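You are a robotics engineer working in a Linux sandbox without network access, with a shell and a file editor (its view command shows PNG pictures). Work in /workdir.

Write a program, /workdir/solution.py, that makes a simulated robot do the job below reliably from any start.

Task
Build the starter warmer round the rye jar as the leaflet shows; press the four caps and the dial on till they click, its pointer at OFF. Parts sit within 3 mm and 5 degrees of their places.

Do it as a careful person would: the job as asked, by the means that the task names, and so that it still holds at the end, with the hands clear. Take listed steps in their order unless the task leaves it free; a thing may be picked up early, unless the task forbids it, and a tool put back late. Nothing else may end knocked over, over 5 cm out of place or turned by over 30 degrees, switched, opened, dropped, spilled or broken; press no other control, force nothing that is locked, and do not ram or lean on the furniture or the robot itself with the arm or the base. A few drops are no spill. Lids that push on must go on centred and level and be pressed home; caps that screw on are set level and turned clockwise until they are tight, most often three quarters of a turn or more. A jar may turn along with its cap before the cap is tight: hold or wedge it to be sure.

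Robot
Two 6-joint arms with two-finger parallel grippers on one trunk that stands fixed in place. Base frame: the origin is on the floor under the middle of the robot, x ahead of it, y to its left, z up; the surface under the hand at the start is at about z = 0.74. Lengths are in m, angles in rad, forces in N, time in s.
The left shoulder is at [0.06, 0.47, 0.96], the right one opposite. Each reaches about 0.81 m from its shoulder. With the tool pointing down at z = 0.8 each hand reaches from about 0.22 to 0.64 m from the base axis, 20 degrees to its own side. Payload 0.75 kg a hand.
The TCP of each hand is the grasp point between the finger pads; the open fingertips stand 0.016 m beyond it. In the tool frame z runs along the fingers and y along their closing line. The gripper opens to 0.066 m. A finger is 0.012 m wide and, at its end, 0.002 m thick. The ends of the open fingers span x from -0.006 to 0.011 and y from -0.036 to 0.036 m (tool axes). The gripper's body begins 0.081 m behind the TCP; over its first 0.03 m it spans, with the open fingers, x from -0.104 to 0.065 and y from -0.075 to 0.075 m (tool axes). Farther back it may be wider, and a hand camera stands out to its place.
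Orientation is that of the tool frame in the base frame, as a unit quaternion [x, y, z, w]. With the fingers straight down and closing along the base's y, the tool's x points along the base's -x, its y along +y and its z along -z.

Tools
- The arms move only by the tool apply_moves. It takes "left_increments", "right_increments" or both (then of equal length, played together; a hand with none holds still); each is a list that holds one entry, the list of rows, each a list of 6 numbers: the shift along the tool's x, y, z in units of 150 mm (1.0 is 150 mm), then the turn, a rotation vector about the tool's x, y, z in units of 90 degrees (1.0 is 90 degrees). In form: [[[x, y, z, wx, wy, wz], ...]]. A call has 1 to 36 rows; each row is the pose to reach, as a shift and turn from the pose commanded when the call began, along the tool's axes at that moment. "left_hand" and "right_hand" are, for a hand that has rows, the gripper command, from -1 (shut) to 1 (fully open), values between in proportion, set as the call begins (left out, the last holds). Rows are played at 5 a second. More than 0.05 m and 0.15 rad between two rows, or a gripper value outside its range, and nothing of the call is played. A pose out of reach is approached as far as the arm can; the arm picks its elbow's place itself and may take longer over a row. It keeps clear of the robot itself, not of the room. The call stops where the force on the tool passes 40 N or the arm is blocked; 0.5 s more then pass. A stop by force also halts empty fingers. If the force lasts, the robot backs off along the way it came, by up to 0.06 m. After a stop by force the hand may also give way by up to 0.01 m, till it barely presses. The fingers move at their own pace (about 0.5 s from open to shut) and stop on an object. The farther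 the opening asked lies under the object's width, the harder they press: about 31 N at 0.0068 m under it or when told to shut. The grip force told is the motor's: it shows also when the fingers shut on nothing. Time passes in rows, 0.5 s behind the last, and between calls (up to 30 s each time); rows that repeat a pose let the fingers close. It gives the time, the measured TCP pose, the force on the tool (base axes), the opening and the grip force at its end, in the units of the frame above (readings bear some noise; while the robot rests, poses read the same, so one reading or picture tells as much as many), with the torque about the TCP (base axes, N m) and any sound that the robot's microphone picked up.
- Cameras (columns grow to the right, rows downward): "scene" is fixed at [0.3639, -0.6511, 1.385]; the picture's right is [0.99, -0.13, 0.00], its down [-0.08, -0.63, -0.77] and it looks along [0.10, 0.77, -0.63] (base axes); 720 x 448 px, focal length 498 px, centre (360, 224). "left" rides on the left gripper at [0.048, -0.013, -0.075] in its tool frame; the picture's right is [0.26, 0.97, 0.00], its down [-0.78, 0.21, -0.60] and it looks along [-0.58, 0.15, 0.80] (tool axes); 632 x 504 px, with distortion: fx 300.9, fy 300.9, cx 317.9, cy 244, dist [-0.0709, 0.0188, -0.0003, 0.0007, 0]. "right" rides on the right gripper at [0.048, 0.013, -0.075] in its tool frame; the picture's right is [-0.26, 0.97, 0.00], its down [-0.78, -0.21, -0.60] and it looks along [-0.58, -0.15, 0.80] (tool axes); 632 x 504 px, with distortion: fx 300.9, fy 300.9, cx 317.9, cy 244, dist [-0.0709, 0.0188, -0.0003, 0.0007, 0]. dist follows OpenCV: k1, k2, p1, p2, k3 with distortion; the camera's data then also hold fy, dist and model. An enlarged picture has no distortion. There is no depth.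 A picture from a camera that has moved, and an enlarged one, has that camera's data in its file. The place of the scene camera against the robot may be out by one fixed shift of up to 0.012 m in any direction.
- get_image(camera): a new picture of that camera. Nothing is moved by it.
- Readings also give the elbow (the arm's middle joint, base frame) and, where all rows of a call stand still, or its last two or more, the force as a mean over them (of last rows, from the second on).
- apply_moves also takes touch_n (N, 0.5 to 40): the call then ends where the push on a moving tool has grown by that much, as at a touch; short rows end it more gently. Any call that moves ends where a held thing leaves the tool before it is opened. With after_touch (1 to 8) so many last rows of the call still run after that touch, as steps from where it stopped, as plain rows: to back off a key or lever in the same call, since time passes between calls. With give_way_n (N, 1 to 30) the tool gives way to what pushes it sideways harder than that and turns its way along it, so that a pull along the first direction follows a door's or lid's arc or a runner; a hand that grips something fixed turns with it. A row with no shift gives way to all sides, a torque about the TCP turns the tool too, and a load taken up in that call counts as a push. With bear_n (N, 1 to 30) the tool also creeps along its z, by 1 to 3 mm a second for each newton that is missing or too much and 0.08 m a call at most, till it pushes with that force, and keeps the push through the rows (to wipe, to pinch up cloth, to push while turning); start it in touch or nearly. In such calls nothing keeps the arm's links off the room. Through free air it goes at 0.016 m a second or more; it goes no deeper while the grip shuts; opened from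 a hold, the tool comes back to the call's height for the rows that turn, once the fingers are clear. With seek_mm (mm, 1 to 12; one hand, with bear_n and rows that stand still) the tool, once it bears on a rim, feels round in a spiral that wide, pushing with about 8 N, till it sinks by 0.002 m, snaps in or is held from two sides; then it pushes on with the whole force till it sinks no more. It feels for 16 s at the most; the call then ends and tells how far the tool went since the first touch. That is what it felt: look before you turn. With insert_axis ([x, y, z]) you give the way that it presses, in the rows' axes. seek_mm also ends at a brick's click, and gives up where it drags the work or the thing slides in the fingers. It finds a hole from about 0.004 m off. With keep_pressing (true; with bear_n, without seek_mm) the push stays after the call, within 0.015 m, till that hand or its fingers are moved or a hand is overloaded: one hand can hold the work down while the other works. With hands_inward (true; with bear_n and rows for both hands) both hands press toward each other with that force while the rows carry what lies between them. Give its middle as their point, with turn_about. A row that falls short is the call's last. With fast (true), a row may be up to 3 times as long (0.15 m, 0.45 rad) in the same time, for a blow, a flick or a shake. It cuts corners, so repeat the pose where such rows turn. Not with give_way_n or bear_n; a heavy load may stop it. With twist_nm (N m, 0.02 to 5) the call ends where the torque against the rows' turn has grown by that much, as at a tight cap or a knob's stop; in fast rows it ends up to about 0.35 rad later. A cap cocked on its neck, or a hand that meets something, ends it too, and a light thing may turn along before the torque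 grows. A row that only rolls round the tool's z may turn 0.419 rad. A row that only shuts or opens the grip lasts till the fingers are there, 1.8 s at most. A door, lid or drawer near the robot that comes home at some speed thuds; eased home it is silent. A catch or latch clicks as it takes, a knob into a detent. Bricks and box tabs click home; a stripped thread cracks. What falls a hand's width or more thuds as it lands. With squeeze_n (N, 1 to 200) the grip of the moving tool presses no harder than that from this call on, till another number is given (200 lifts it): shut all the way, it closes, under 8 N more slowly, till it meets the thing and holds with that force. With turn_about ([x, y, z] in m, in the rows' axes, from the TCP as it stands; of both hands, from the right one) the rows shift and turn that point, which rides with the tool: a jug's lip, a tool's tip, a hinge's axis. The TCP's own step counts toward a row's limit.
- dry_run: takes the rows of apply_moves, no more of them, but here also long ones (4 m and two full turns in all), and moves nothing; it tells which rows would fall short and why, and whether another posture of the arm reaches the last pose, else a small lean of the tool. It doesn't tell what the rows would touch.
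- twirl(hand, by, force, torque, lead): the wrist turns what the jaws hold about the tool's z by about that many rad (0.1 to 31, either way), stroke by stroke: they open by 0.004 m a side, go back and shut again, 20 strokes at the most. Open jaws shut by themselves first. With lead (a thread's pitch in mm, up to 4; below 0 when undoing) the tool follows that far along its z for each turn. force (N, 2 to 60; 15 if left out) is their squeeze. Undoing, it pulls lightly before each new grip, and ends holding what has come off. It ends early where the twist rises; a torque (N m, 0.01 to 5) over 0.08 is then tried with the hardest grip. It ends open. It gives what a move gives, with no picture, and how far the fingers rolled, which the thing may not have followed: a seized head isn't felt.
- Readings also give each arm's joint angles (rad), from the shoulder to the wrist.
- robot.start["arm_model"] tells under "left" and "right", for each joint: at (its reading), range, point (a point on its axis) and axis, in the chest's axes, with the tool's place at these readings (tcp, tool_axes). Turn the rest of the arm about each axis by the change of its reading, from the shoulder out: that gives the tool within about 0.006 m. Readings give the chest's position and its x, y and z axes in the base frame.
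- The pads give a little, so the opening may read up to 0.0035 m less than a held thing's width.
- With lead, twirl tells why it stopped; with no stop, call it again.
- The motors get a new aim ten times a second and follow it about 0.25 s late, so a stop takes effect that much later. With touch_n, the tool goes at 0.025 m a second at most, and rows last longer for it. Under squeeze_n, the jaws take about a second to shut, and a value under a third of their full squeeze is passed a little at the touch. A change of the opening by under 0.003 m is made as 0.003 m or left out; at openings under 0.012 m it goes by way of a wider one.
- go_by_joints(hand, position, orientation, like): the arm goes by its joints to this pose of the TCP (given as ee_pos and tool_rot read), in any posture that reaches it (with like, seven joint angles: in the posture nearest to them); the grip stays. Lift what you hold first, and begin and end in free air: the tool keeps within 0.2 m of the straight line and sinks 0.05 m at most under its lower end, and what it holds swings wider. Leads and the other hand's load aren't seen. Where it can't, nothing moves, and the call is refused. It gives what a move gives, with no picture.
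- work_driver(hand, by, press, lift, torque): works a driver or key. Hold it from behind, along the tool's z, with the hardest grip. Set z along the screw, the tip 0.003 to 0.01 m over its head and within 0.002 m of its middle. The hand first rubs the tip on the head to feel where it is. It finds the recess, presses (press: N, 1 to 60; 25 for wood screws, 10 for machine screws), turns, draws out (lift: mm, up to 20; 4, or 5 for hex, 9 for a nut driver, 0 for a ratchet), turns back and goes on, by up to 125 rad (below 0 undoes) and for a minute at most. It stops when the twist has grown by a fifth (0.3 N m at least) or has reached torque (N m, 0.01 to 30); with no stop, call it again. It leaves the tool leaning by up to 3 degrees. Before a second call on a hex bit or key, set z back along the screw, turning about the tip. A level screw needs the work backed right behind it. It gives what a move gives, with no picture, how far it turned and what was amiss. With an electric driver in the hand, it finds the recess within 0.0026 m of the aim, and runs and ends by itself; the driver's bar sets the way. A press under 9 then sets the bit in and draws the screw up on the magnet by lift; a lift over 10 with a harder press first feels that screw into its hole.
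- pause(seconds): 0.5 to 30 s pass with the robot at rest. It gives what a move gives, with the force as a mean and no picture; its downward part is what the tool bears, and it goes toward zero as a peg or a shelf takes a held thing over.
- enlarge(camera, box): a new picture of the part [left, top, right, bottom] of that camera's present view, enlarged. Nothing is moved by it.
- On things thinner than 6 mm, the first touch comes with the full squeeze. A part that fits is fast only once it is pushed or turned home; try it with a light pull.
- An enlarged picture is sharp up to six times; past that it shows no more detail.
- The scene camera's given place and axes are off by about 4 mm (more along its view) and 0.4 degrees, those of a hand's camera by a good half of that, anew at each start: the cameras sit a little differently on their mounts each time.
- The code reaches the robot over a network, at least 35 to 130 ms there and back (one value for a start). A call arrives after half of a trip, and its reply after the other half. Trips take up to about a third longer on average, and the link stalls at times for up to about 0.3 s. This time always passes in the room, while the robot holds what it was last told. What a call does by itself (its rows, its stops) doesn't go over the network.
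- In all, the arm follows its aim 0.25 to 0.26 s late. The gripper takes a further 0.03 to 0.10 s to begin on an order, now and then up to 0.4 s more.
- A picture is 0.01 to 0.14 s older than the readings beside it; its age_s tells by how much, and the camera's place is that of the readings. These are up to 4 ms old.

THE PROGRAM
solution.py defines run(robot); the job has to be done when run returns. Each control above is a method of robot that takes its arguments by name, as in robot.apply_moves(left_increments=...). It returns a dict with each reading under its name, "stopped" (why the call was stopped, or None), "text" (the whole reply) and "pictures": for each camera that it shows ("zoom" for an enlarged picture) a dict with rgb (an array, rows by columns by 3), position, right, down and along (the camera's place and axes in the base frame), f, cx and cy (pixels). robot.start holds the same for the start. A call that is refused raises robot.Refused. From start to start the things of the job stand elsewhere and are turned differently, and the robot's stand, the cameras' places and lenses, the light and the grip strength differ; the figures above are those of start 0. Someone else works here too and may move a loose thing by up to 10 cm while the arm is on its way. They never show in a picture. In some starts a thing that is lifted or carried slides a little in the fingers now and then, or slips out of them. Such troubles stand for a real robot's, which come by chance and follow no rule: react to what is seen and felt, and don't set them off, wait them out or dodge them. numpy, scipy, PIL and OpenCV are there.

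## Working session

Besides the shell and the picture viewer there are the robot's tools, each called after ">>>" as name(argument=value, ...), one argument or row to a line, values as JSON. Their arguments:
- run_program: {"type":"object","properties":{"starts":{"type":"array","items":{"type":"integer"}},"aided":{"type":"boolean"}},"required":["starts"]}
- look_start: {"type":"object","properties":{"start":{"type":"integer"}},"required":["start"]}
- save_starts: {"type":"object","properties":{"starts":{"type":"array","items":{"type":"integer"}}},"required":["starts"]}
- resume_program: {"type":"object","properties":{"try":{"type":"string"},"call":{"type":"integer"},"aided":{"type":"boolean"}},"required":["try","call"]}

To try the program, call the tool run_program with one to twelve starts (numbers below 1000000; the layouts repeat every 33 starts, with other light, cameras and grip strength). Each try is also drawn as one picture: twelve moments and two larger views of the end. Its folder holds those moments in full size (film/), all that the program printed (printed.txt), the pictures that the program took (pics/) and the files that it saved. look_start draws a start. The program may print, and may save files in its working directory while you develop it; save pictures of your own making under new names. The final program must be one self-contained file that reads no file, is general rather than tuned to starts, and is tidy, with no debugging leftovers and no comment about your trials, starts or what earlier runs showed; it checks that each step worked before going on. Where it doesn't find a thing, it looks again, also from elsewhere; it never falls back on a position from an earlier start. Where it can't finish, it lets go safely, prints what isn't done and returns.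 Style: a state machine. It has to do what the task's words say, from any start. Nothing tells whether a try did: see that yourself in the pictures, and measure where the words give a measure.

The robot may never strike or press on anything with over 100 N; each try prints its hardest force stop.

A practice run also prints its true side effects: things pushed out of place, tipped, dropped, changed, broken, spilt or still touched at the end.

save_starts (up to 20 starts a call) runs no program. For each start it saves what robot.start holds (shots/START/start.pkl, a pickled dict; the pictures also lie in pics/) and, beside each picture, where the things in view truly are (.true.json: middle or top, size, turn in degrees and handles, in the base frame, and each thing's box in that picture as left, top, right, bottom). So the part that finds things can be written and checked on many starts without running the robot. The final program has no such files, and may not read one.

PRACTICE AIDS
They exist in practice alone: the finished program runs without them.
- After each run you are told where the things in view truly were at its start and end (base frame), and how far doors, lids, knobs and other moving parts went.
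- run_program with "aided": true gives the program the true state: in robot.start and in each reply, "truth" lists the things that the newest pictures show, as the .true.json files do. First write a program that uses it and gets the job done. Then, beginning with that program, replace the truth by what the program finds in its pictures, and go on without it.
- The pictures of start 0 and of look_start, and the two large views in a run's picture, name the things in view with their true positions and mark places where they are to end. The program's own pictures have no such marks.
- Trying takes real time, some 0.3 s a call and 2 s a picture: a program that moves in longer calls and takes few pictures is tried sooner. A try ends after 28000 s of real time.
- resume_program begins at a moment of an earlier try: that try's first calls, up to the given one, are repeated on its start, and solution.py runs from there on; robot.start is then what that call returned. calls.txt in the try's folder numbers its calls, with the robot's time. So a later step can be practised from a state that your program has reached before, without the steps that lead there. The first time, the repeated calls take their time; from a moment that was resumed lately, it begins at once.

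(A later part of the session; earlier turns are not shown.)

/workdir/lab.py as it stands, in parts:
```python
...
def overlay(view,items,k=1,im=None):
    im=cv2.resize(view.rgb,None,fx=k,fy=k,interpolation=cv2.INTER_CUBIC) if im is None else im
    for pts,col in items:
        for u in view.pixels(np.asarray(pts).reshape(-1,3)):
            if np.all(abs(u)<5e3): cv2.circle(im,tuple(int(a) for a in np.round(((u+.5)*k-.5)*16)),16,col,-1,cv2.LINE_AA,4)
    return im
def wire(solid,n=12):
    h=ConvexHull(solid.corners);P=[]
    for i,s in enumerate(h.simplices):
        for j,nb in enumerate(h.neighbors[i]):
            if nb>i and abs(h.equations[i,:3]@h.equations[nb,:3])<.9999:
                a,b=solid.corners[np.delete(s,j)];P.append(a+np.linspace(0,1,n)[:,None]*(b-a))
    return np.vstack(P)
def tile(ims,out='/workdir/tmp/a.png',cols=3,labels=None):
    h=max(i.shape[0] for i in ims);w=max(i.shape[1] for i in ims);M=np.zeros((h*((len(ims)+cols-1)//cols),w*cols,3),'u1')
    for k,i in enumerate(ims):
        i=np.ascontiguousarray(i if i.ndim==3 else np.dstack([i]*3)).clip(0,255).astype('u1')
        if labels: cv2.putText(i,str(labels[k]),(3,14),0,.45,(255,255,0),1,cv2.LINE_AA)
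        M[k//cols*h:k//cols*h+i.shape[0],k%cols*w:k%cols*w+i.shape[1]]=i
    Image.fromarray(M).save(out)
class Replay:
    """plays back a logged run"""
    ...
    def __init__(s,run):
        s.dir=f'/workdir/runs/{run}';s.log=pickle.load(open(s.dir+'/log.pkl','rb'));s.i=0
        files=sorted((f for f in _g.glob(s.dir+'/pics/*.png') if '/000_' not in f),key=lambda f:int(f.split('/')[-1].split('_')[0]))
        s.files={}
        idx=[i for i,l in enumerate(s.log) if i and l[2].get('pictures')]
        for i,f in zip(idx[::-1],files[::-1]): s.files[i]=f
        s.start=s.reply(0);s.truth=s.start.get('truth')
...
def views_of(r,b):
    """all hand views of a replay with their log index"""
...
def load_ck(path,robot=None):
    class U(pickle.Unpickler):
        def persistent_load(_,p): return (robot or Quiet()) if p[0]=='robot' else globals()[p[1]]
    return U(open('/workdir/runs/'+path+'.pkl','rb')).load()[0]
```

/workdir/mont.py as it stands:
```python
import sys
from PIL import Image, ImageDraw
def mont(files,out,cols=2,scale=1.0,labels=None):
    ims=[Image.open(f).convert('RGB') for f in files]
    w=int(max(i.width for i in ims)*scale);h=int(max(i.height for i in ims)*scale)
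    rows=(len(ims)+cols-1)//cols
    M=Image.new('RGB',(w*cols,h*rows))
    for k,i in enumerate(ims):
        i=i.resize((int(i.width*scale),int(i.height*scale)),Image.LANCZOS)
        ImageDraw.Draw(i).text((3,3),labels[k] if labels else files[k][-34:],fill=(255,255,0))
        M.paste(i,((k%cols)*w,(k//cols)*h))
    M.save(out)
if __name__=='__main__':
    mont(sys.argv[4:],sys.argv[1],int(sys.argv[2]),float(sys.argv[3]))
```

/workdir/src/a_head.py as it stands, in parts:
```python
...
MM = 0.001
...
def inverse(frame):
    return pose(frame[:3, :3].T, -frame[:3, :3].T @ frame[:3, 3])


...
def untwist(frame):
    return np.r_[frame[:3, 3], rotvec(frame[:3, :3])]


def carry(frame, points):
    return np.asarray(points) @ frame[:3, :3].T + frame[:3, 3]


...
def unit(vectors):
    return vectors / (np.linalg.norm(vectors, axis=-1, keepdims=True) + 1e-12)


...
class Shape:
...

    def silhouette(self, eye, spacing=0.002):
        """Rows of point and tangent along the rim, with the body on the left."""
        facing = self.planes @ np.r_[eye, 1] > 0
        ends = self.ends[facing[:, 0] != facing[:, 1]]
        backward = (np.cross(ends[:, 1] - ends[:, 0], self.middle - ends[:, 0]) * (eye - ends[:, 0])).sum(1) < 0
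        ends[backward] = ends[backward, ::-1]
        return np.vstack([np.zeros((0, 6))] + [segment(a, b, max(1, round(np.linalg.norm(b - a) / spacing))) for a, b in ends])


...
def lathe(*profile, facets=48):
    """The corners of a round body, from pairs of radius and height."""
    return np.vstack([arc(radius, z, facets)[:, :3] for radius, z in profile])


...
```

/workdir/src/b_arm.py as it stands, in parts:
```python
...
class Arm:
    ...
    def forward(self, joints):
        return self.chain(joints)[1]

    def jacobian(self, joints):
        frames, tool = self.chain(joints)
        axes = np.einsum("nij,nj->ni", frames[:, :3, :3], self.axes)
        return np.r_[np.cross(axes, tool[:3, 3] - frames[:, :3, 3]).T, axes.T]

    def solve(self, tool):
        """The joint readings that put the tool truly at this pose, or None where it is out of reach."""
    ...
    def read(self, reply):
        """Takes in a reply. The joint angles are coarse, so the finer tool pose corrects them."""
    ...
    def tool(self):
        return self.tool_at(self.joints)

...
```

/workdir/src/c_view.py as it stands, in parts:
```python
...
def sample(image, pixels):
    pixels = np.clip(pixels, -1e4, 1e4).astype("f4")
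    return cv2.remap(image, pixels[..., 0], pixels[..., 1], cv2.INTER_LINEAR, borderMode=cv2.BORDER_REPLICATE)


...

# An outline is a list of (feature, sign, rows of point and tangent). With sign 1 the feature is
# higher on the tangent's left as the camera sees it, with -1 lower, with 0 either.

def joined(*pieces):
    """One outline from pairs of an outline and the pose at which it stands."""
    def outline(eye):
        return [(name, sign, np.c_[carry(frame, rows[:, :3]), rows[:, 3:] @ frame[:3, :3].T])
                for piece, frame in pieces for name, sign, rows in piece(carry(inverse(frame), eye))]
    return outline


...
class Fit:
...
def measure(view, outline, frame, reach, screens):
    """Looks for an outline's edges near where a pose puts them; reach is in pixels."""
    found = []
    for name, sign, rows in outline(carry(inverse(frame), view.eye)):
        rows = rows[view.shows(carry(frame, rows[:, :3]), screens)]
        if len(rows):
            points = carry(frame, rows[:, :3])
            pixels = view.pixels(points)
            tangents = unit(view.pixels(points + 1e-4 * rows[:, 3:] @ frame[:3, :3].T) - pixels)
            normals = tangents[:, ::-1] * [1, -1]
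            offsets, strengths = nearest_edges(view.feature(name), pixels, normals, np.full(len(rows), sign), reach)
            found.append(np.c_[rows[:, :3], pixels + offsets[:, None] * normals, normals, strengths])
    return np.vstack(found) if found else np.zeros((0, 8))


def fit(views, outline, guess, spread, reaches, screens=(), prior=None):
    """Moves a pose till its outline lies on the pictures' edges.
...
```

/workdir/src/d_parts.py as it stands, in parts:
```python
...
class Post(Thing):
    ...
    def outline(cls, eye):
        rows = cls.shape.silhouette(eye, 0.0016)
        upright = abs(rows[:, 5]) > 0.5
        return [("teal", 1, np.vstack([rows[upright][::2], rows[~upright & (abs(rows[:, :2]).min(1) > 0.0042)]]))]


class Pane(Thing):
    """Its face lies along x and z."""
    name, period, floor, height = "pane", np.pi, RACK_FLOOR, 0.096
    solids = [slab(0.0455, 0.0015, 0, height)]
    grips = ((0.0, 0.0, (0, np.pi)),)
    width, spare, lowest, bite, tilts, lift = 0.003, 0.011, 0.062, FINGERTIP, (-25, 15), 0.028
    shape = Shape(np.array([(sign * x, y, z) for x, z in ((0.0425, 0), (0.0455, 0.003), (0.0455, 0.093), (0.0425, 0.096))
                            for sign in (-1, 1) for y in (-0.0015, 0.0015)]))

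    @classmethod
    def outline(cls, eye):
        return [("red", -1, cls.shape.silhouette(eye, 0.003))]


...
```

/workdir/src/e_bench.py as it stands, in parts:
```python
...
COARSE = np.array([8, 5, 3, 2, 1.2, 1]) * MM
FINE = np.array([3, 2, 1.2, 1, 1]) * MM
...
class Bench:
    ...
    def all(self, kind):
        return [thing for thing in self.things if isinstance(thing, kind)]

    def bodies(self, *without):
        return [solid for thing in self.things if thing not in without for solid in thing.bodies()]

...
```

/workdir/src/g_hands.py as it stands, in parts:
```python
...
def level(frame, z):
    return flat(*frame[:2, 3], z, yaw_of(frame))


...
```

```bash
cd /workdir; cat runs/017_start0/printed.txt | cut -c1-110 | head -120
```

```text
jar right tilt 25 cost 3.3
   sight jar [ 0.6  0.7 -1.6 -2.7  3.4  1.7] 0.8 88
   glide [-3.1 -0.6  3.2] [-8.3 -6.6  1.1]
   glide [-1.8  0.7  1.4] [0.9 0.7 0.9]
   glide [-2.5  0.4 -1.2] [-2.2 -1.6  1.9]
   sight jar [ -0.4   0.1  -1.4  -2.2   7.3 -17. ] 0.77 85
   grip [  1.8   1.6   0.7  -6.7   1.1 -18.5] 52.5
   hold [ -0.4   0.2  -0.8   0.8   9.7 -10.7] 0.95 80
   base [-0.3 -0.1 -0.1 -0.2  0.8 -0.9] 0.95 108
   hold [-0.2  0.   0.3  0.2 -4.6 -3.2] 0.96 81
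   base [ 0.1  0.3 -0.4  0.6  1.2  0.2] 0.97 108
   glide [ 0.1 -1.3  6.4] [ 4.3  9.3 -2.6]
   glide [ 1.5 -0.2  6.7] [ 2.2  3.  -1.4]
   glide [1.6 0.4 5.9] [ 2.4  3.8 -0.9]
   glide [ 1.4 -0.3  4.6] [ 2.9  3.5 -0.4]
   glide [ 1.5 -0.1  4.4] [ 1.8  2.1 -1. ]
   glide [1.8 0.3 4.4] [ 1.4  1.7 -0.4]
   glide [ 0.7 -0.1  2.2] [ 2.2  3.4 -0.9]
   glide [0.5 0.1 1.8] [-0.5  0.3  0. ]
   glide [0.5 0.1 1.8] [-0.8 -1.1  0.6]
   glide [0.7 0.6 1.9] [1.5 3.7 1.1]
   glide [1.  1.1 2. ] [-0.3  1.6  0.5]
   glide [1.  1.3 1.9] [-0.6 -0.5  2.6]
   glide [1.  1.2 2. ] [-0.9 -1.8  1.1]
   glide [1.2 1.9 2. ] [1.4 3.2 1. ]
   glide [1.1 2.5 1.9] [1.9 3.8 4.2]
   glide [1.1 2.6 1.8] [3.3 8.7 4.1]
   glide [1.1 2.6 1.8] [1.9 4.3 3.4]
   down -0.2 [1.9 4.3 3.4]
@159 254s done
post left tilt 5 cost 0.3
   sight post [  2.9  -2.5  -4.8  -0.5  -1.6 130.3] 0.73 48
   glide [-2.2  0.1  3.6] [-0.6  0.2  1.6]
   glide [-0.4  0.1  0.7] [ 2.2 -0.6  0.7]
   glide [-0.9  0.2 -2.1] [ 2.3 -0.7  1.5]
   sight post [ 1.  -3.4  0.  -0.5 -0.3 13.1] 0.74 51
   grip [ 4.9 -0.6  6.4  3.3 -6.5  7.1] 15.299999999999999
   hold [  1.    2.1   0.1  -2.9  -6.3 -15.4] 0.95 37
   base [ 0.4  0.1  0.3 -0.5 -0.3  1. ] 0.94 80
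   hold [  0.    0.2   0.6   0.4  -2.4 -14.5] 0.9 35
   base [ 0.4 -0.   0.5 -0.4 -0.4 -1.9] 0.99 75
   glide [ 1.7  1.7 21.1] [ 1.5 -1.8  1.8]
   glide [ 1.9  0.9 20.5] [ 1.9 -2.5  1.4]
   glide [ 1.1  1.1 18.2] [0.7 1.  1.3]
   glide [ 0.5  0.7 16.3] [-0.9  1.2  0.9]
   glide [ 0.5  0.3 15.9] [-0.5  0.8  3.1]
   glide [ 1.3 -0.6 15.7] [ 3.1 -4.1  9.7]
   glide [ 1.3 -0.8 15.7] [ 0.9 -1.6 11. ]
   glide [ 1.5 -1.  15.7] [ 1.4 -0.1  9.7]
   down 13.7 [ 1.4 -0.1  9.7]
@184 286s done
post left tilt -0 cost 0.0
   sight post [ 1.8  0.2 -2.7  1.7 -0.5 31.4] 0.84 56
   glide [-1.7  1.4  7.6] [ 2.3 -0.6  2.3]
   glide [-0.6  1.5  6.2] [ 0.1 -0.4  1.5]
   glide [0.6 1.4 4.6] [ 2.2 -0.5  1.9]
   glide [-0.1  1.5  2.8] [ 2.4 -0.6  1.5]
   glide [-0.9  1.7  0.9] [2.1 0.6 1.5]
   glide [-0.7  1.9 -1. ] [2.2 0.4 1.7]
   sight post [ 1.2 -3.3 -4.2 -0.5 -0.5 11.3] 0.85 56
   grip [  4.    0.7  -0.4   2.  -14.3   4.4] 15.299999999999999
   hold [ 2.2 -0.4  0.4  3.3 -3.5 -2. ] 0.78 32
   base [-0.4 -0.1  0.2  0.2 -0.1 -0.4] 0.9 61
   hold [ 0.8 -0.   0.4  2.2 -6.5 -8.9] 0.8 33
   base [-0.1  0.3  0.3  0.1  0.1  1.7] 0.96 44
   glide [ 0.3  3.4 21.6] [ 0.5 -0.4  1.9]
   glide [ 1.3  2.3 18.9] [ 1.3 -1.4  1.5]
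   glide [ 1.2  2.5 16.5] [ 0.9 -0.5  1.6]
   glide [ 1.2  2.2 14.9] [ 0.9 -2.   2. ]
   glide [ 0.6  2.6 13. ] [-0.2 -1.9  2.2]
   glide [ 0.9  2.9 12.1] [-0.5  0.3  5. ]
   glide [ 1.1  2.2 11.9] [ 1.2 -1.1  9.2]
   glide [ 0.9  1.9 12. ] [ 1.3 -1.3 11.1]
   glide [ 0.9  1.6 12. ] [ 1.4 -1.4 10.4]
   down 10.0 [ 1.4 -1.4 10.4]
@212 318s done
post left tilt -0 cost 0.0
   sight post [ 2.  -0.5 -6.2 -0.7 -3.7 65.1] 0.82 53
   glide [0.6 0.4 6.3] [ 1.5 -0.4  1.4]
   glide [0.4 0.4 4.1] [ 1.7 -0.1  1.5]
   glide [0.5 0.5 2. ] [1.3 0.8 1.8]
   glide [ 0.6  0.5 -0.2] [1.9 0.3 2.3]
   sight post [ 1.3 -2.6 -0.3 -0.3 -1.  11.4] 0.67 46
   grip [ 2.  -0.8  6.1  5.4 -1.   0.4] 15.299999999999999
   hold [ 3.8 -0.   0.7  3.  -1.3 -0.7] 0.98 41
   base [-0.  -0.3  0.   0.1  0.   0.6] 0.91 86
   hold [ 0.5 -0.   0.6  1.9 -6.2 -5.4] 0.98 41
   base [-0.2 -0.5  0.4 -0.3 -0.1 -0.4] 0.91 86
   glide [ 0.8  2.6 23. ] [0.8 0.1 0.8]
   glide [-0.1  1.1 21.4] [ 0.7 -0.5  1.5]
   glide [-0.2  1.7 20.2] [ 1.7 -1.3  2.4]
   glide [-0.4  1.7 19.3] [ 0.5 -0.5  1.7]
   glide [-0.3  1.6 18.9] [ 0.4 -1.5  1.4]
   glide [-0.7  1.7 16.6] [ 1.7 -2.   2.6]
   glide [-0.5  1.4 16.3] [ 0.2 -0.6  2.2]
   glide [-0.6  1.  14.6] [ 1.4 -2.2  2.1]
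   glide [-0.6 -0.1 13.6] [ 2.5 -4.   4.5]
   glide [-0.8 -0.1 13.5] [ 1.3 -2.5  3.5]
   glide [-0.3 -1.  12.9] [ 0.8 -1.8  3.2]
   glide [-0.  -1.3 12.5] [ 1.9 -3.9  2.8]
   glide [-0.2 -0.9 10.9] [ 1.1 -3.5  2. ]
   glide [-0.2 -0.8  9.9] [ 0.5 -1.6  2.5]
   glide [-0.1 -0.6  9.1] [ 1.6 -2.8  1.6]
   glide [-0.1 -0.6  8.8] [ 0.1 -1.4  2.6]
   glide [-0.3 -0.7  6.8] [ 1.1 -2.9  2.1]
   glide [-0.3 -0.6  5.8] [ 2.  -3.4  2.4]
   glide [-0.2 -0.7  5.1] [ 2.8 -2.2  2.3]
   glide [-0.3 -0.6  3.9] [ 2.8 -4.2  2.6]
   glide [-0.3 -0.5  3.7] [ 1.7 -1.5  3.6]
   glide [-0.5 -0.8  1. ] [ 1.8 -3.6  3. ]
   glide [-0.4 -0.8  0.4] [ 2.2 -3.6  2.6]
   down -1.6 [ 2.2 -3.6  2.6]
@252 360s done
post left tilt -0 cost 0.0
   sight post [-0.2  0.6 -3.3  1.4 -0.3 46.6] 0.64 42
   glide [ 0.8 -0.9  7.4] [ 1.8 -0.3  2.3]
   glide [ 0.2 -0.3  5.5] [ 1.5 -1.   2.5]
   glide [-0.1 -0.1  3.1] [ 1.1 -0.8  1.5]
   glide [-0.2 -0.2  1.9] [ 2.1 -0.5  1.4]
   glide [-0.8  0.2 -0.5] [-1.7 -0.3  0.9]
```

View /workdir/runs/017_start0/film.png

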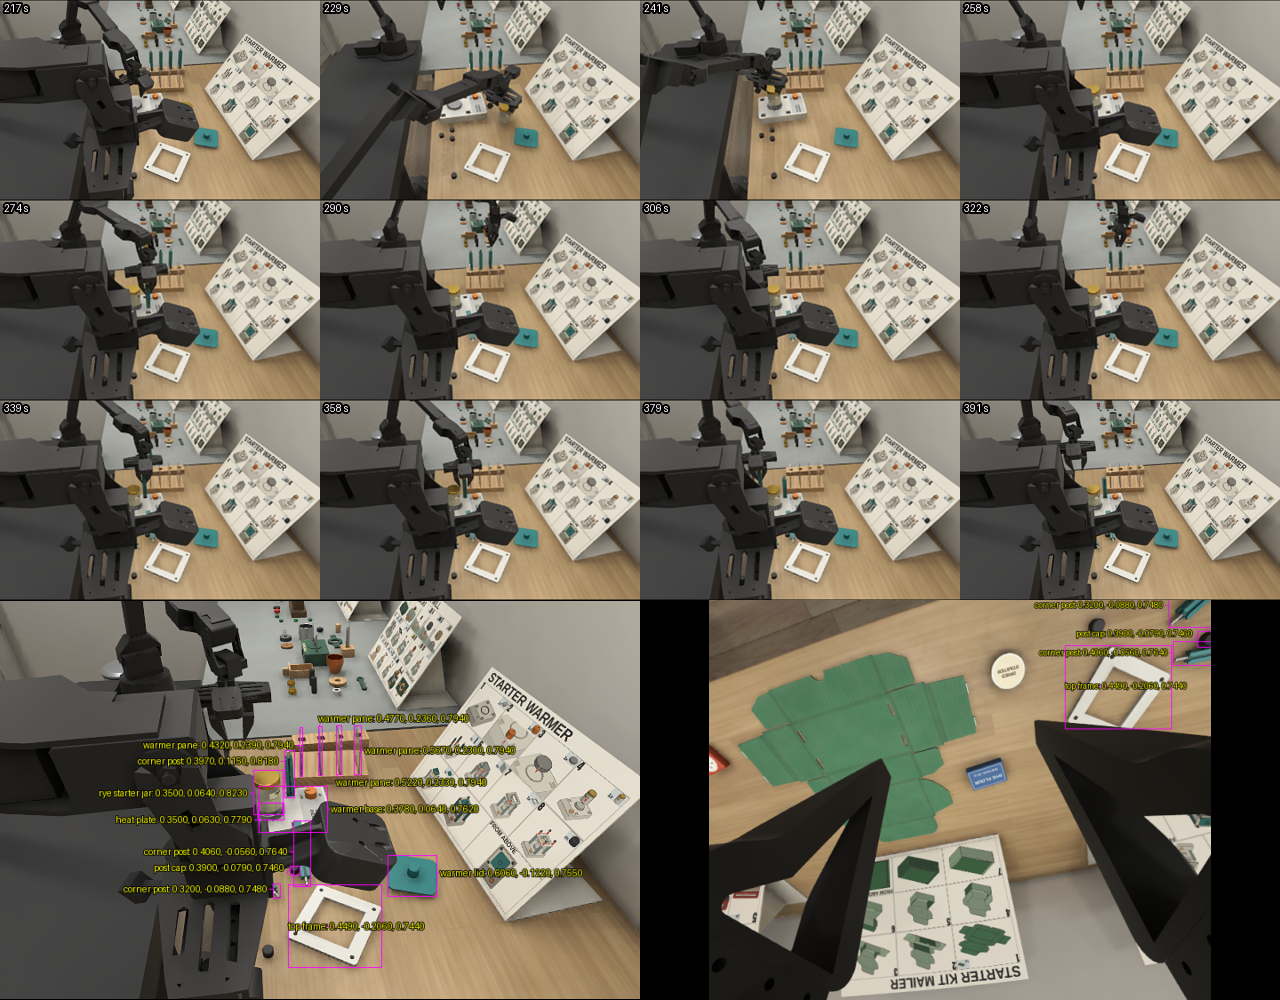

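```bash
cd /workdir; cat > exp/t_log.py <<'E'
exec(open('/workdir/lab.py').read())
run,lo,hi=sys.argv[1],int(sys.argv[2]),int(sys.argv[3]);ck=sys.argv[4]
h=load_ck(ck);b=h.bench
log=pickle.load(open(f'/workdir/runs/{run}/log.pkl','rb'))
prev=None
for i,l in enumerate(log):
    if l[0]=='apply_moves' and lo<=i<=hi:
        a=b.left if 'left_increments' in l[1] else b.right
        a.read(l[2]);rows=np.array(l[1][a.name+'_increments'][0])
        if prev is not None:
            inc=rows[-1]*np.r_[[.15]*3,[np.pi/2]*3]
            T=a.forward(prev);d=np.r_[T[:3,:3]@inc[:3],T[:3,:3]@inc[3:]]
            print(i,len(rows),'cmd',(np.linalg.solve(a.jacobian(prev),d)*1e3).round(1),'moved',((a.joints-prev)*1e3).round(1),a.force)
        prev=a.joints
E
python3 exp/t_log.py 017_start0 140 152 017_start0/ck_279; python3 exp/t_log.py 017_start0 72 85 017_start0/ck_279; ls runs/017_start0/pics | grep png | tr '\n' ' '
```

```text
143 1 cmd [  1.7   3.1   2.5  -1.2 -11.2   0.1] moved [ 0.7  5.3  0.6  0.2 -3.7  0.3] [ 0.2 -0.2  1.5]
144 1 cmd [ 0.1  3.1  2.4 -0.1 -5.8  0.1] moved [ 0.4  6.2  0.5 -0.2 -5.7  1.5] [0.1 0.9 0.8]
145 1 cmd [ 0.5  3.2  1.4 -0.1 -5.6  0.1] moved [-0.   2.6  0.9  0.1 -2.7  0. ] [-0.7  1.   1.1]
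146 1 cmd [-0.2  3.2  1.  -0.1 -2.8  0.1] moved [ 0.5  4.3 -0.4  0.2 -3.6  0.2] [-0.6  1.2  1.8]
147 1 cmd [ 0.5  3.2 -0.4 -0.  -3.6  0.1] moved [ 1.4  0.7 -0.1 -2.  -3.7  4. ] [0.1 1.  5.7]
148 1 cmd [ 1.2  4.8  1.1 -1.5 -4.1  0.6] moved [ 1.1 -0.3  1.3  0.3 -5.3 -0.7] [ 1.4 -0.8 10. ]
149 1 cmd [ 0.2  1.1  0.3 -0.  -0.1  0.1] moved [ 1.  -0.3  0.5 -0.2 -2.2  0.5] [ 0.9 -3.  12.2]
150 1 cmd [ 0.4 -0.3  0.5 -0.1 -1.   0.1] moved [-0.4 -0.   0.3 -0.2 -1.3 -0.1] [ 1.5 -1.6 12.9]
152 4 cmd [ -3.  -20.5  -8.7  -1.4   8.1   1.7] moved [ 0.   3.2  2.4  0.2 -1.6  0. ] [ 0.1 -0.5 -1.8]
74 3 cmd [ -4.1  22.1   4.    4.7 -27.6  -1.8] moved [ -2.   20.    9.4   4.  -24.1  -1.5] [ 0.5 -0.4  1.9]
76 1 cmd [  5.3   2.    7.4  -2.8 -11.2   1.2] moved [-0.3  4.6  1.1 -0.5 -9.1  0. ] [ 1.3 -1.4  1.5]
77 1 cmd [ 1.1  2.3  2.9 -0.5 -6.8  0.1] moved [ 0.8  1.1  6.4 -1.6 -8.4  0.7] [ 0.9 -0.5  1.6]
78 1 cmd [ 0.8  2.3  4.7 -1.6 -8.9  0.7] moved [-0.   2.3  1.5  0.2 -4.4  1.2] [ 0.9 -2.   2. ]
79 1 cmd [-0.1  2.3  2.8 -0.  -3.8  1.2] moved [ 0.6  0.7  5.3  0.2 -5.4  0.3] [-0.2 -1.9  2.2]
80 1 cmd [ 0.1  1.7  4.2 -0.  -6.9  0.3] moved [-0.   1.7  0.2 -1.3 -0.9  1.3] [-0.5  0.3  5. ]
81 1 cmd [ 0.5  1.6  2.7 -0.8 -1.3  1.3] moved [ 0.8 -0.   0.6 -1.3 -3.2 -0.1] [ 1.2 -1.1  9.2]
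82 1 cmd [ 0.7 -0.   1.  -1.3 -1.5 -0. ] moved [ 0.6 -0.  -0.3  0.2 -0.   0.2] [ 1.3 -1.3 11.1]
83 1 cmd [ 0.1 -0.  -0.3 -0.   0.2  0.1] moved [-0.2 -0.8  1.5  0.7 -2.4  0.5] [ 1.4 -1.4 10.4]
85 4 cmd [ -4.1 -20.4  -7.7  -0.6   9.6   2.9] moved [-0.3  0.6  0.7 -2.2  2.7 -1. ] [-2.9  5.4 -1.6]
152_zoom.png 155_zoom.png 161_zoom.png 165_right.png 167_right.png 185_zoom.png 188_right.png 192_zoom.png 197_zoom.png 202_left.png 204_left.png 212_zoom.png 215_left.png 218_zoom.png 226_zoom.png 231_left.png 233_left.png 242_zoom.png 245_left.png 248_zoom.png 254_zoom.png 258_left.png 260_left.png 284_zoom.png 288_left.png 290_zoom.png 297_zoom.png 302_left.png 304_left.png 313_zoom.png 316_left.png 
```

```bash
cd /workdir; python3 mont.py tmp/a.png 2 1 runs/017_start0/pics/{218_zoom,226_zoom,233_left,288_left}.png
```

```text
(no output)
```

View /workdir/tmp/a.png

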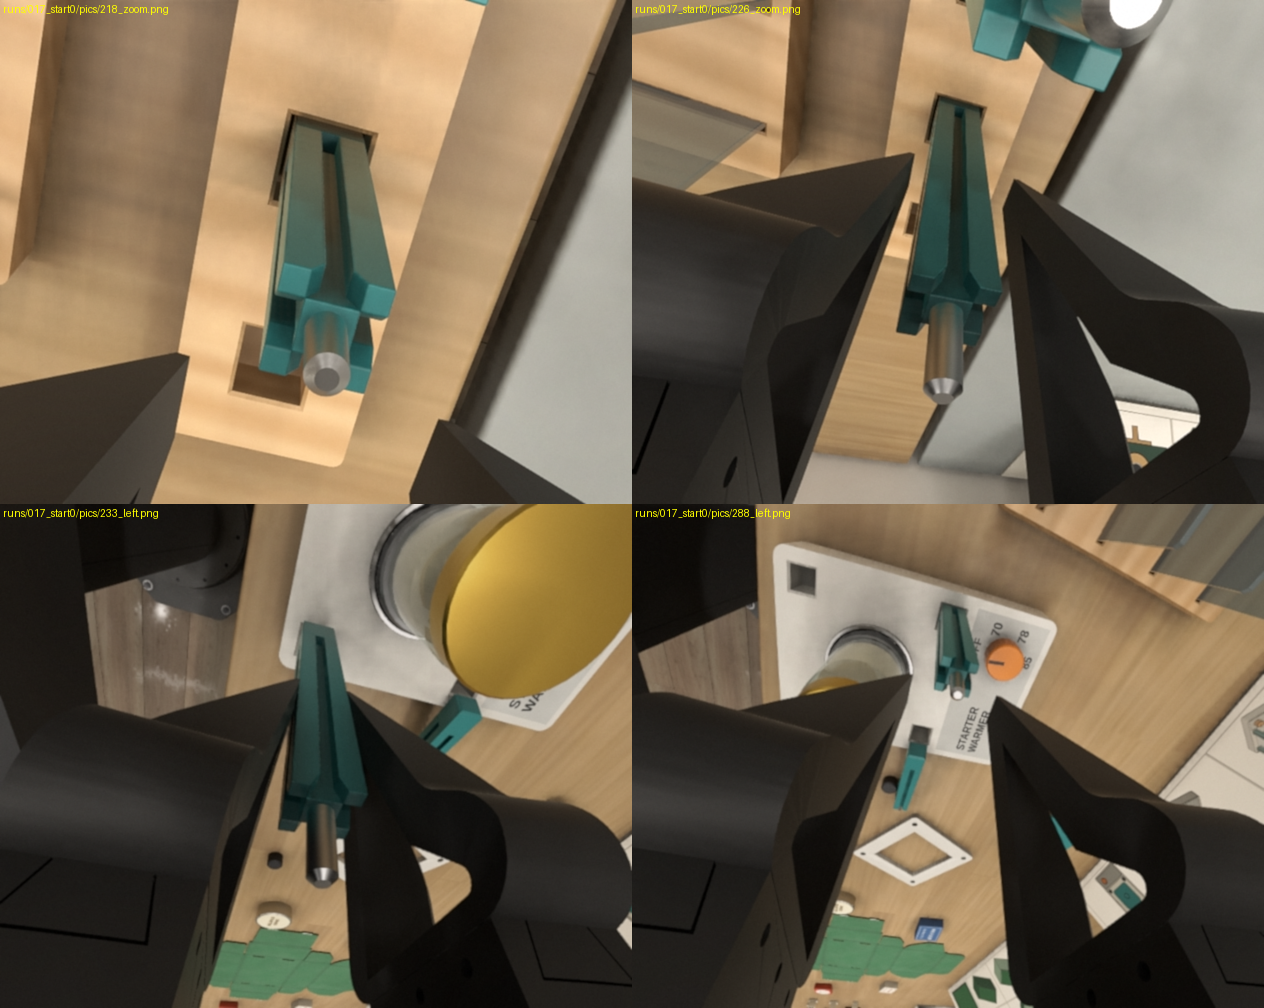

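```bash
cd /workdir; python3 - <<'E'
s=open('lab.py').read()
s=s.replace("files=sorted((f for f in _g.glob(s.dir+'/pics/*.png') if '/000_' not in f)","files=sorted((f for f in _g.glob(s.dir+'/pics/*.png') if '/000_' not in f)")
open('lab.py','w').write(s)
E
cat > exp/t_post.py <<'E'
exec(open('/workdir/lab.py').read())
h=load_ck('017_start0/ck_159');b=h.bench
r=Replay('017_start0');V=[v for v in views_of(r,b) if v.arm is b.left]
print([(v.index,v.zoom) for v in V])
posts=b.all(Post)
ims=[]
for k,p in zip((1,2,3),posts[1:]):
    vs=V[5*k:5*k+2]
    f=fit(vs,Post.outline,p.frame,[.005,.005,.004,.01,.01,.1],COARSE,b.bodies(*posts))
    print(untwist(inverse(p.frame)@f.frame)*1e3,f.support,f.frame[:3,3])
    for v in vs:
        g=fit([v],Post.outline,f.frame,[.005,.005,.004,.01,.01,.1],FINE,b.bodies(*posts));print('   ',untwist(inverse(f.frame)@g.frame)*1e3,g.support, carry(inverse(f.frame),v.eye))
        if k==1: ims.append(overlay(v,[(carry(f.frame,wire(Post.solids[0],30)),(255,0,0)),(carry(f.frame,lathe((.003,.118),(.003,.131),(.00175,.134),facets=16)),(255,255,0))],1))
tile(ims,cols=2)
E
python3 exp/t_post.py
```

```text
[(37, True), (42, True), (46, False), (48, False), (59, False), (61, True), (69, True), (73, False), (75, False), (87, False), (89, True), (95, True), (99, False), (101, False), (127, False), (129, True), (136, True), (140, False), (142, False), (154, False)]
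[ 1.446  1.096 -1.79   8.172  2.505 81.05 ] 0.5 [0.548 0.346 0.744]
    [  0.079  -0.287  -1.761   2.342   0.143 -48.216] 0.835820895522388 [-0.011  0.048  0.241]
    [  1.24   -3.955  -2.435  -4.702  -1.72  -35.626] 0.8484848484848485 [-0.009  0.05   0.162]
[ 0.901  1.41  -1.396  1.671 -1.301 68.126] 0.5367647058823529 [0.498 0.347 0.745]
    [  1.251  -2.523  -2.499 -16.394 -10.488 -20.745] 0.7727272727272727 [-0.009  0.049  0.242]
    [  0.022  -1.044  -0.853   3.311   6.08  -56.445] 0.6716417910447762 [-0.011  0.045  0.16 ]
[  0.418   0.476  -3.492   4.638   0.382 139.792] 0.6521739130434783 [0.449 0.347 0.743]
    [  -0.888    1.275    0.636    3.679    1.26  -100.623] 0.8507462686567164 [-0.008  0.051  0.246]
    [ 0.046 -1.317 -0.881 -5.133 -0.661  1.956] 0.7878787878787878 [-0.009  0.05   0.165]
```

View /workdir/tmp/a.png

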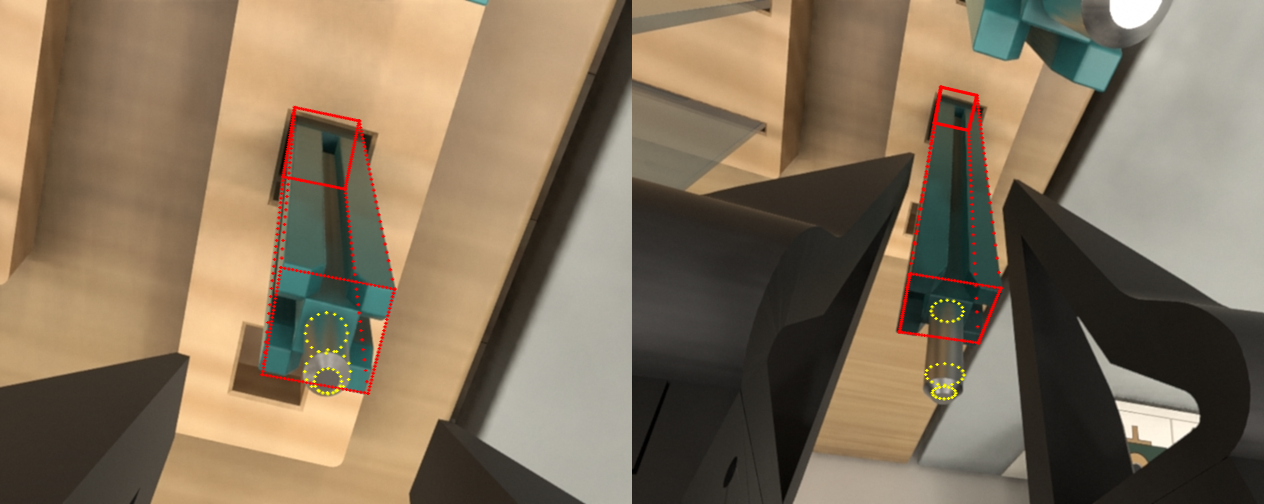

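```bash
cd /workdir; python3 - <<'E'
p='src/c_view.py';s=open(p).read()
s=s.replace('''

# An outline is a list''','''

def halfway(rgb, pixels, normals):
    """Offset along each normal to where the colour has changed by half; ratios of colours put an edge off that."""
    steps = np.linspace(-2.5, 2.5, 11)
    across = pixels[:, None] + steps[None, :, None] * normals[:, None]
    along = (normals[:, ::-1] * [-1, 1])[:, None]
    profile = sum(sample(rgb, across + k * along).astype(float) for k in (-1.5, -0.5, 0.5, 1.5))
    change = profile[:, -1:] - profile[:, :1]
    share = np.clip(((profile - profile[:, :1]) * change).sum(-1) / ((change ** 2).sum(-1) + 1), 0, 1)
    return 2.75 - 0.5 * share.sum(1)


# An outline is a list''')
s=s.replace('''            found.append(np.c_[rows[:, :3], pixels + offsets[:, None] * normals, normals, strengths])''','''            pixels = pixels + offsets[:, None] * normals
            if name in ("teal", "gold"):
                pixels = pixels + halfway(view.rgb, pixels, normals)[:, None] * normals
            found.append(np.c_[rows[:, :3], pixels, normals, strengths])''')
open(p,'w').write(s)
E
cat > exp/t_post.py <<'E'
exec(open('/workdir/lab.py').read())
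h=load_ck('017_start0/ck_159');b=h.bench
r=Replay('017_start0');V=[v for v in views_of(r,b) if v.arm is b.left]
posts=b.all(Post)
ims=[]
for k,p in zip((0,1,2,3),(posts[3],posts[2],posts[1],posts[0])):
    vs=V[5*k:5*k+4]
    p=min(posts,key=lambda p:np.linalg.norm(p.frame[:2,3]-vs[1].tool[:2,3]))
    for v in vs[:2]:
        g=fit([v],Post.outline,p.frame,[.005,.005,.004,.01,.01,.1],COARSE,b.bodies(*posts));print('  rack ',untwist(inverse(p.frame)@g.frame)*1e3,g.support)
    hold=inverse(vs[1].tool)@g.frame
    print('  pre  ',hold[:3,3]*1e3)
    for v in vs[2:]:
        g=fit([v],joined((Post.outline,hold)),v.tool,[.004,.002,.004,.01,.03,.03],COARSE[1:]);F=g.frame@hold
        print('  hand ',(inverse(v.tool)@F)[:3,3]*1e3,untwist(inverse(v.tool)@g.frame)[3:]*1e3,g.support,np.sqrt(np.diag(np.linalg.inv(g.information)))*1e3)
    if k in(1,3):
        m=measure(v,Post.outline,F,3,())
        im=overlay(v,[(carry(F,m[:,:3]),(255,0,0)),(carry(F,lathe((.003,.118),(.003,.131),(.00175,.134),facets=16)),(255,255,0))],3)
        ims.append(im[300:1250,750:1250])
tile(ims,cols=2)
E
python3 exp/t_post.py
```

```text
  rack  [ 1.823 -1.047 -2.739 -3.095 -2.466 13.793] 0.8260869565217391
  rack  [  4.321  -5.326  -4.88    0.994   0.707 123.593] 0.8636363636363636
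  pre   [ 4.946  0.912 89.465]
  hand  [ 5.939  2.13  92.589] [  4.114  -1.679 -31.89 ] 0.8666666666666667 [  5.051   2.862  27.238  23.573  38.794 197.508]
  hand  [ 4.484  2.559 89.89 ] [  2.841 -10.854 -10.539] 0.8444444444444444 [ 12.492   7.995  68.878  55.873  40.284 575.927]
  rack  [  4.146  -2.94   -7.148 -11.314  -9.178  88.392] 0.8125
  rack  [ 3.134 -2.603 -3.349 -1.304 -1.78  26.974] 0.8507462686567164
  pre   [-1.729 -0.45  90.618]
  hand  [ 0.744 -1.295 91.968] [ 10.622 -16.91   -3.411] 0.9069767441860465 [ 3.715  1.883  7.171 22.817 45.169 55.31 ]
  hand  [-4.025  1.28  90.762] [  2.807 -29.411  -7.386] 0.8048780487804879 [ 19.009   9.62   79.895  42.663  85.651 716.892]
  rack  [ 2.328 -1.135 -5.588 -8.28  -7.052 45.993] 0.7727272727272727
  rack  [ 2.881 -1.698 -3.373 -3.553  0.077 96.664] 0.8059701492537313
  pre   [-0.047  0.802 87.976]
  hand  [-2.222  2.535 89.497] [  1.451 -16.115 -12.534] 0.9210526315789473 [ 4.541  2.401  9.113 29.202 54.438 69.922]
  hand  [-2.493  2.619 88.403] [  1.594 -20.157  -9.409] 0.8947368421052632 [  6.698   3.125  34.293  29.727  53.881 259.116]
  rack  [ 1.426 -1.773 -6.411 -7.894 -6.136 60.703] 0.7692307692307693
  rack  [ 1.594 -2.871 -4.14  -2.521 -1.724 41.783] 0.8333333333333334
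  pre   [-4.599  1.099 91.337]
  hand  [-6.262  2.331 93.643] [  2.666 -15.985 -19.758] 0.8888888888888888 [  6.33    3.356  10.444  36.593  71.181 100.82 ]
  hand  [-6.261  2.365 93.221] [  2.44  -15.275 -18.849] 0.9444444444444444 [ 6.163  3.262  6.815 37.667 73.081 52.639]
```

View /workdir/tmp/a.png

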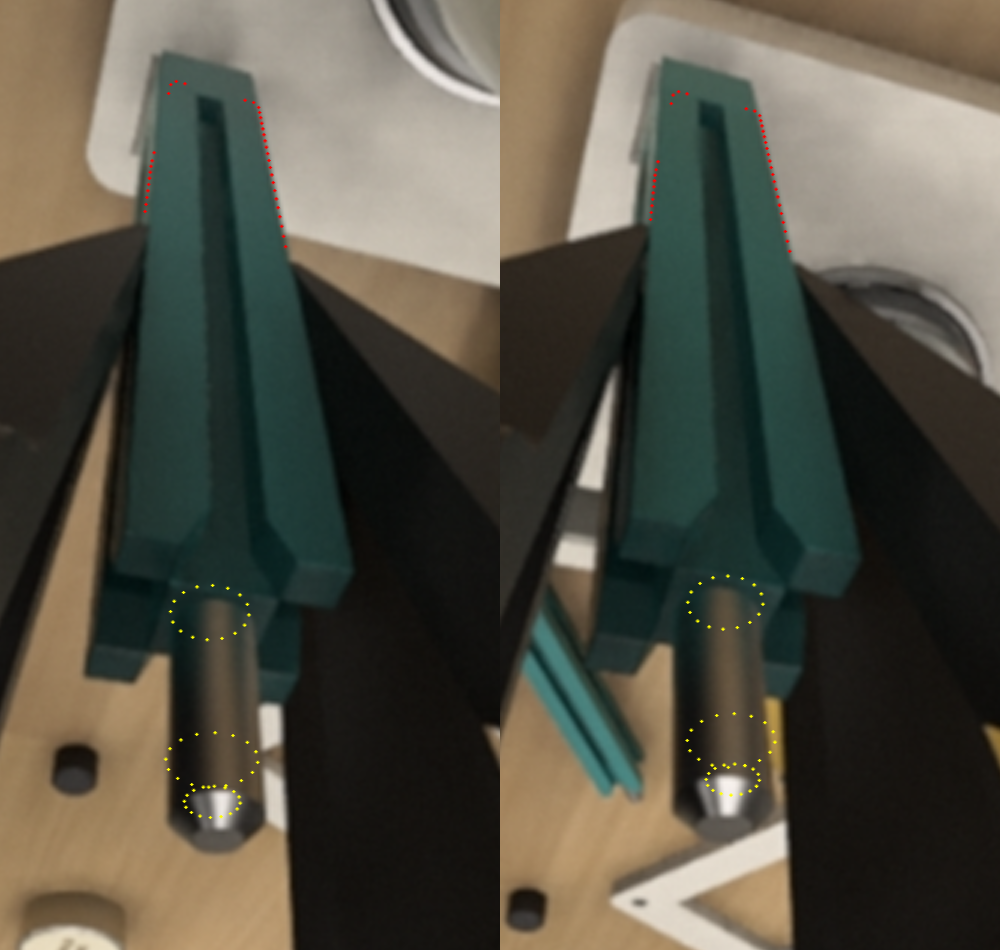

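```bash
cd /workdir; python3 - <<'E'
p='src/d_parts.py';s=open(p).read()
old=s[s.index("        rows = cls.shape.silhouette(eye, 0.0016)"):s.index("class Pane(Thing)")]
new='''        """The long edges of the faces that show their colour, the foot, and the far ends of the prongs."""
        rows = cls.shape.silhouette(eye, 0.0008, graze=0.012)
        upright, top = abs(rows[:, 5]) > 0.5, rows[:, 2] > cls.shoulder - MM
        prong = (abs(rows[:, :2]).min(1) > 0.0042) & (abs(rows[:, :2]).min(1) < 0.0075)
        far = rows[:, :2] @ unit(eye[:2]) < -0.005
        return [("teal", 1, np.vstack([rows[upright][::4], rows[~upright & ~top], rows[~upright & top & prong & far]]))]


'''
s=s.replace(old,new)
open(p,'w').write(s)
p='src/a_head.py';s=open(p).read()
s=s.replace('''def silhouette(self, eye, spacing=0.002):
        """Rows of point and tangent along the rim, with the body on the left."""
        facing = self.planes @ np.r_[eye, 1] > 0''','''def silhouette(self, eye, spacing=0.002, graze=0.0):
        """Rows of point and tangent along the rim, with the body on the left, less the faces that the eye grazes."""
        facing = self.planes @ np.r_[eye, 1] > graze''')
open(p,'w').write(s)
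E
cat > exp/t_post.py <<'E'
exec(open('/workdir/lab.py').read())
h=load_ck('017_start0/ck_159');b=h.bench
r=Replay('017_start0');V=[v for v in views_of(r,b) if v.arm is b.left]
posts=b.all(Post)
ims=[]
for k,p in zip((0,1,2,3),(posts[3],posts[2],posts[1],posts[0])):
    vs=V[5*k:5*k+4]
    p=min(posts,key=lambda p:np.linalg.norm(p.frame[:2,3]-vs[1].tool[:2,3]));g=Fit(p.frame,0,0,0)
    for v in vs[:2]:
        g=fit([v],Post.outline,level(g.frame,p.floor),[.005,.005,.001,.01,.01,.1],COARSE,b.bodies(*posts));print('  rack ',untwist(inverse(p.frame)@g.frame)*1e3,g.support)
    hold=inverse(vs[1].tool)@g.frame
    print('  pre  ',hold[:3,3]*1e3)
    for v in vs[2:]:
        v.fingers=[]
        g=fit([v],joined((Post.outline,hold)),v.tool,[.004,.002,.004,.01,.03,.03],COARSE[1:]);F=g.frame@hold
        print('  hand ',(inverse(v.tool)@F)[:3,3]*1e3,untwist(inverse(v.tool)@g.frame)[3:]*1e3,g.support,np.sqrt(np.diag(np.linalg.inv(g.information)))*1e3)
    if k in(1,3):
        m=measure(v,Post.outline,F,3,())
        im=overlay(v,[(carry(F,m[:,:3]),(255,0,0)),(carry(F,lathe((.003,.118),(.003,.131),(.00175,.134),facets=16)),(255,255,0))],3)
        ims.append(im[300:1250,750:1250])
tile(ims,cols=2)
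E
python3 exp/t_post.py
```

```text
  rack  [ 1.201  0.099 -1.156 -0.834 -0.124 12.889] 0.9444444444444444
  rack  [ 0.714 -0.019 -0.736  0.32   0.488 13.45 ] 0.9027777777777778
  pre   [10.28  -1.953 84.808]
  hand  [10.472 -0.912 83.261] [  1.141 -15.064 -41.868] 0.9433962264150944 [ 0.439  0.345  0.552  2.413  4.621 26.024]
  hand  [10.631 -1.004 83.305] [  2.384 -12.45  -46.168] 0.9433962264150944 [ 0.426  0.321  0.536  2.411  4.439 24.122]
  rack  [ 1.449  0.854 -1.132  2.088  0.353 24.145] 0.9444444444444444
  rack  [ 1.711  0.165 -1.116 -2.028 -1.214 28.415] 0.8472222222222222
  pre   [ 1.059 -1.77  88.347]
  hand  [ 2.235 -2.174 87.612] [ 27.814   7.39  -11.001] 0.9716981132075472 [ 0.343  0.191  0.384  1.869  3.633 14.501]
  hand  [ 1.504 -1.766 87.574] [23.792  0.215 -8.778] 0.9622641509433962 [ 0.334  0.184  0.377  1.832  3.406 14.08 ]
  rack  [ 0.381  2.002 -1.119  2.331  1.231 27.928] 0.8888888888888888
  rack  [ 0.696  1.397 -0.479 -3.435  0.046 24.085] 0.8333333333333334
  pre   [ 3.202 -1.156 85.089]
  hand  [ 3.175 -0.927 84.427] [ 14.409  -3.723 -17.75 ] 0.9622641509433962 [ 0.319  0.245  0.407  1.837  3.246 15.746]
  hand  [ 3.234 -0.948 84.575] [ 15.354  -1.978 -22.084] 0.9433962264150944 [ 0.315  0.236  0.4    1.856  3.207 15.19 ]
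  rack  [-0.738  1.725 -0.681  1.321  0.406 33.246] 0.9722222222222222
  rack  [-1.07   1.524 -0.603 -1.2    0.766 35.524] 0.9166666666666666
  pre   [-0.055 -1.338 87.826]
  hand  [ 1.364 -2.006 87.431] [18.58   8.802 10.663] 0.8773584905660378 [ 0.37   0.235  0.451  2.217  4.124 16.92 ]
  hand  [ 0.364 -1.554 87.443] [14.704 -0.349  0.697] 0.9716981132075472 [ 0.337  0.192  0.388  1.862  3.361 13.579]
```

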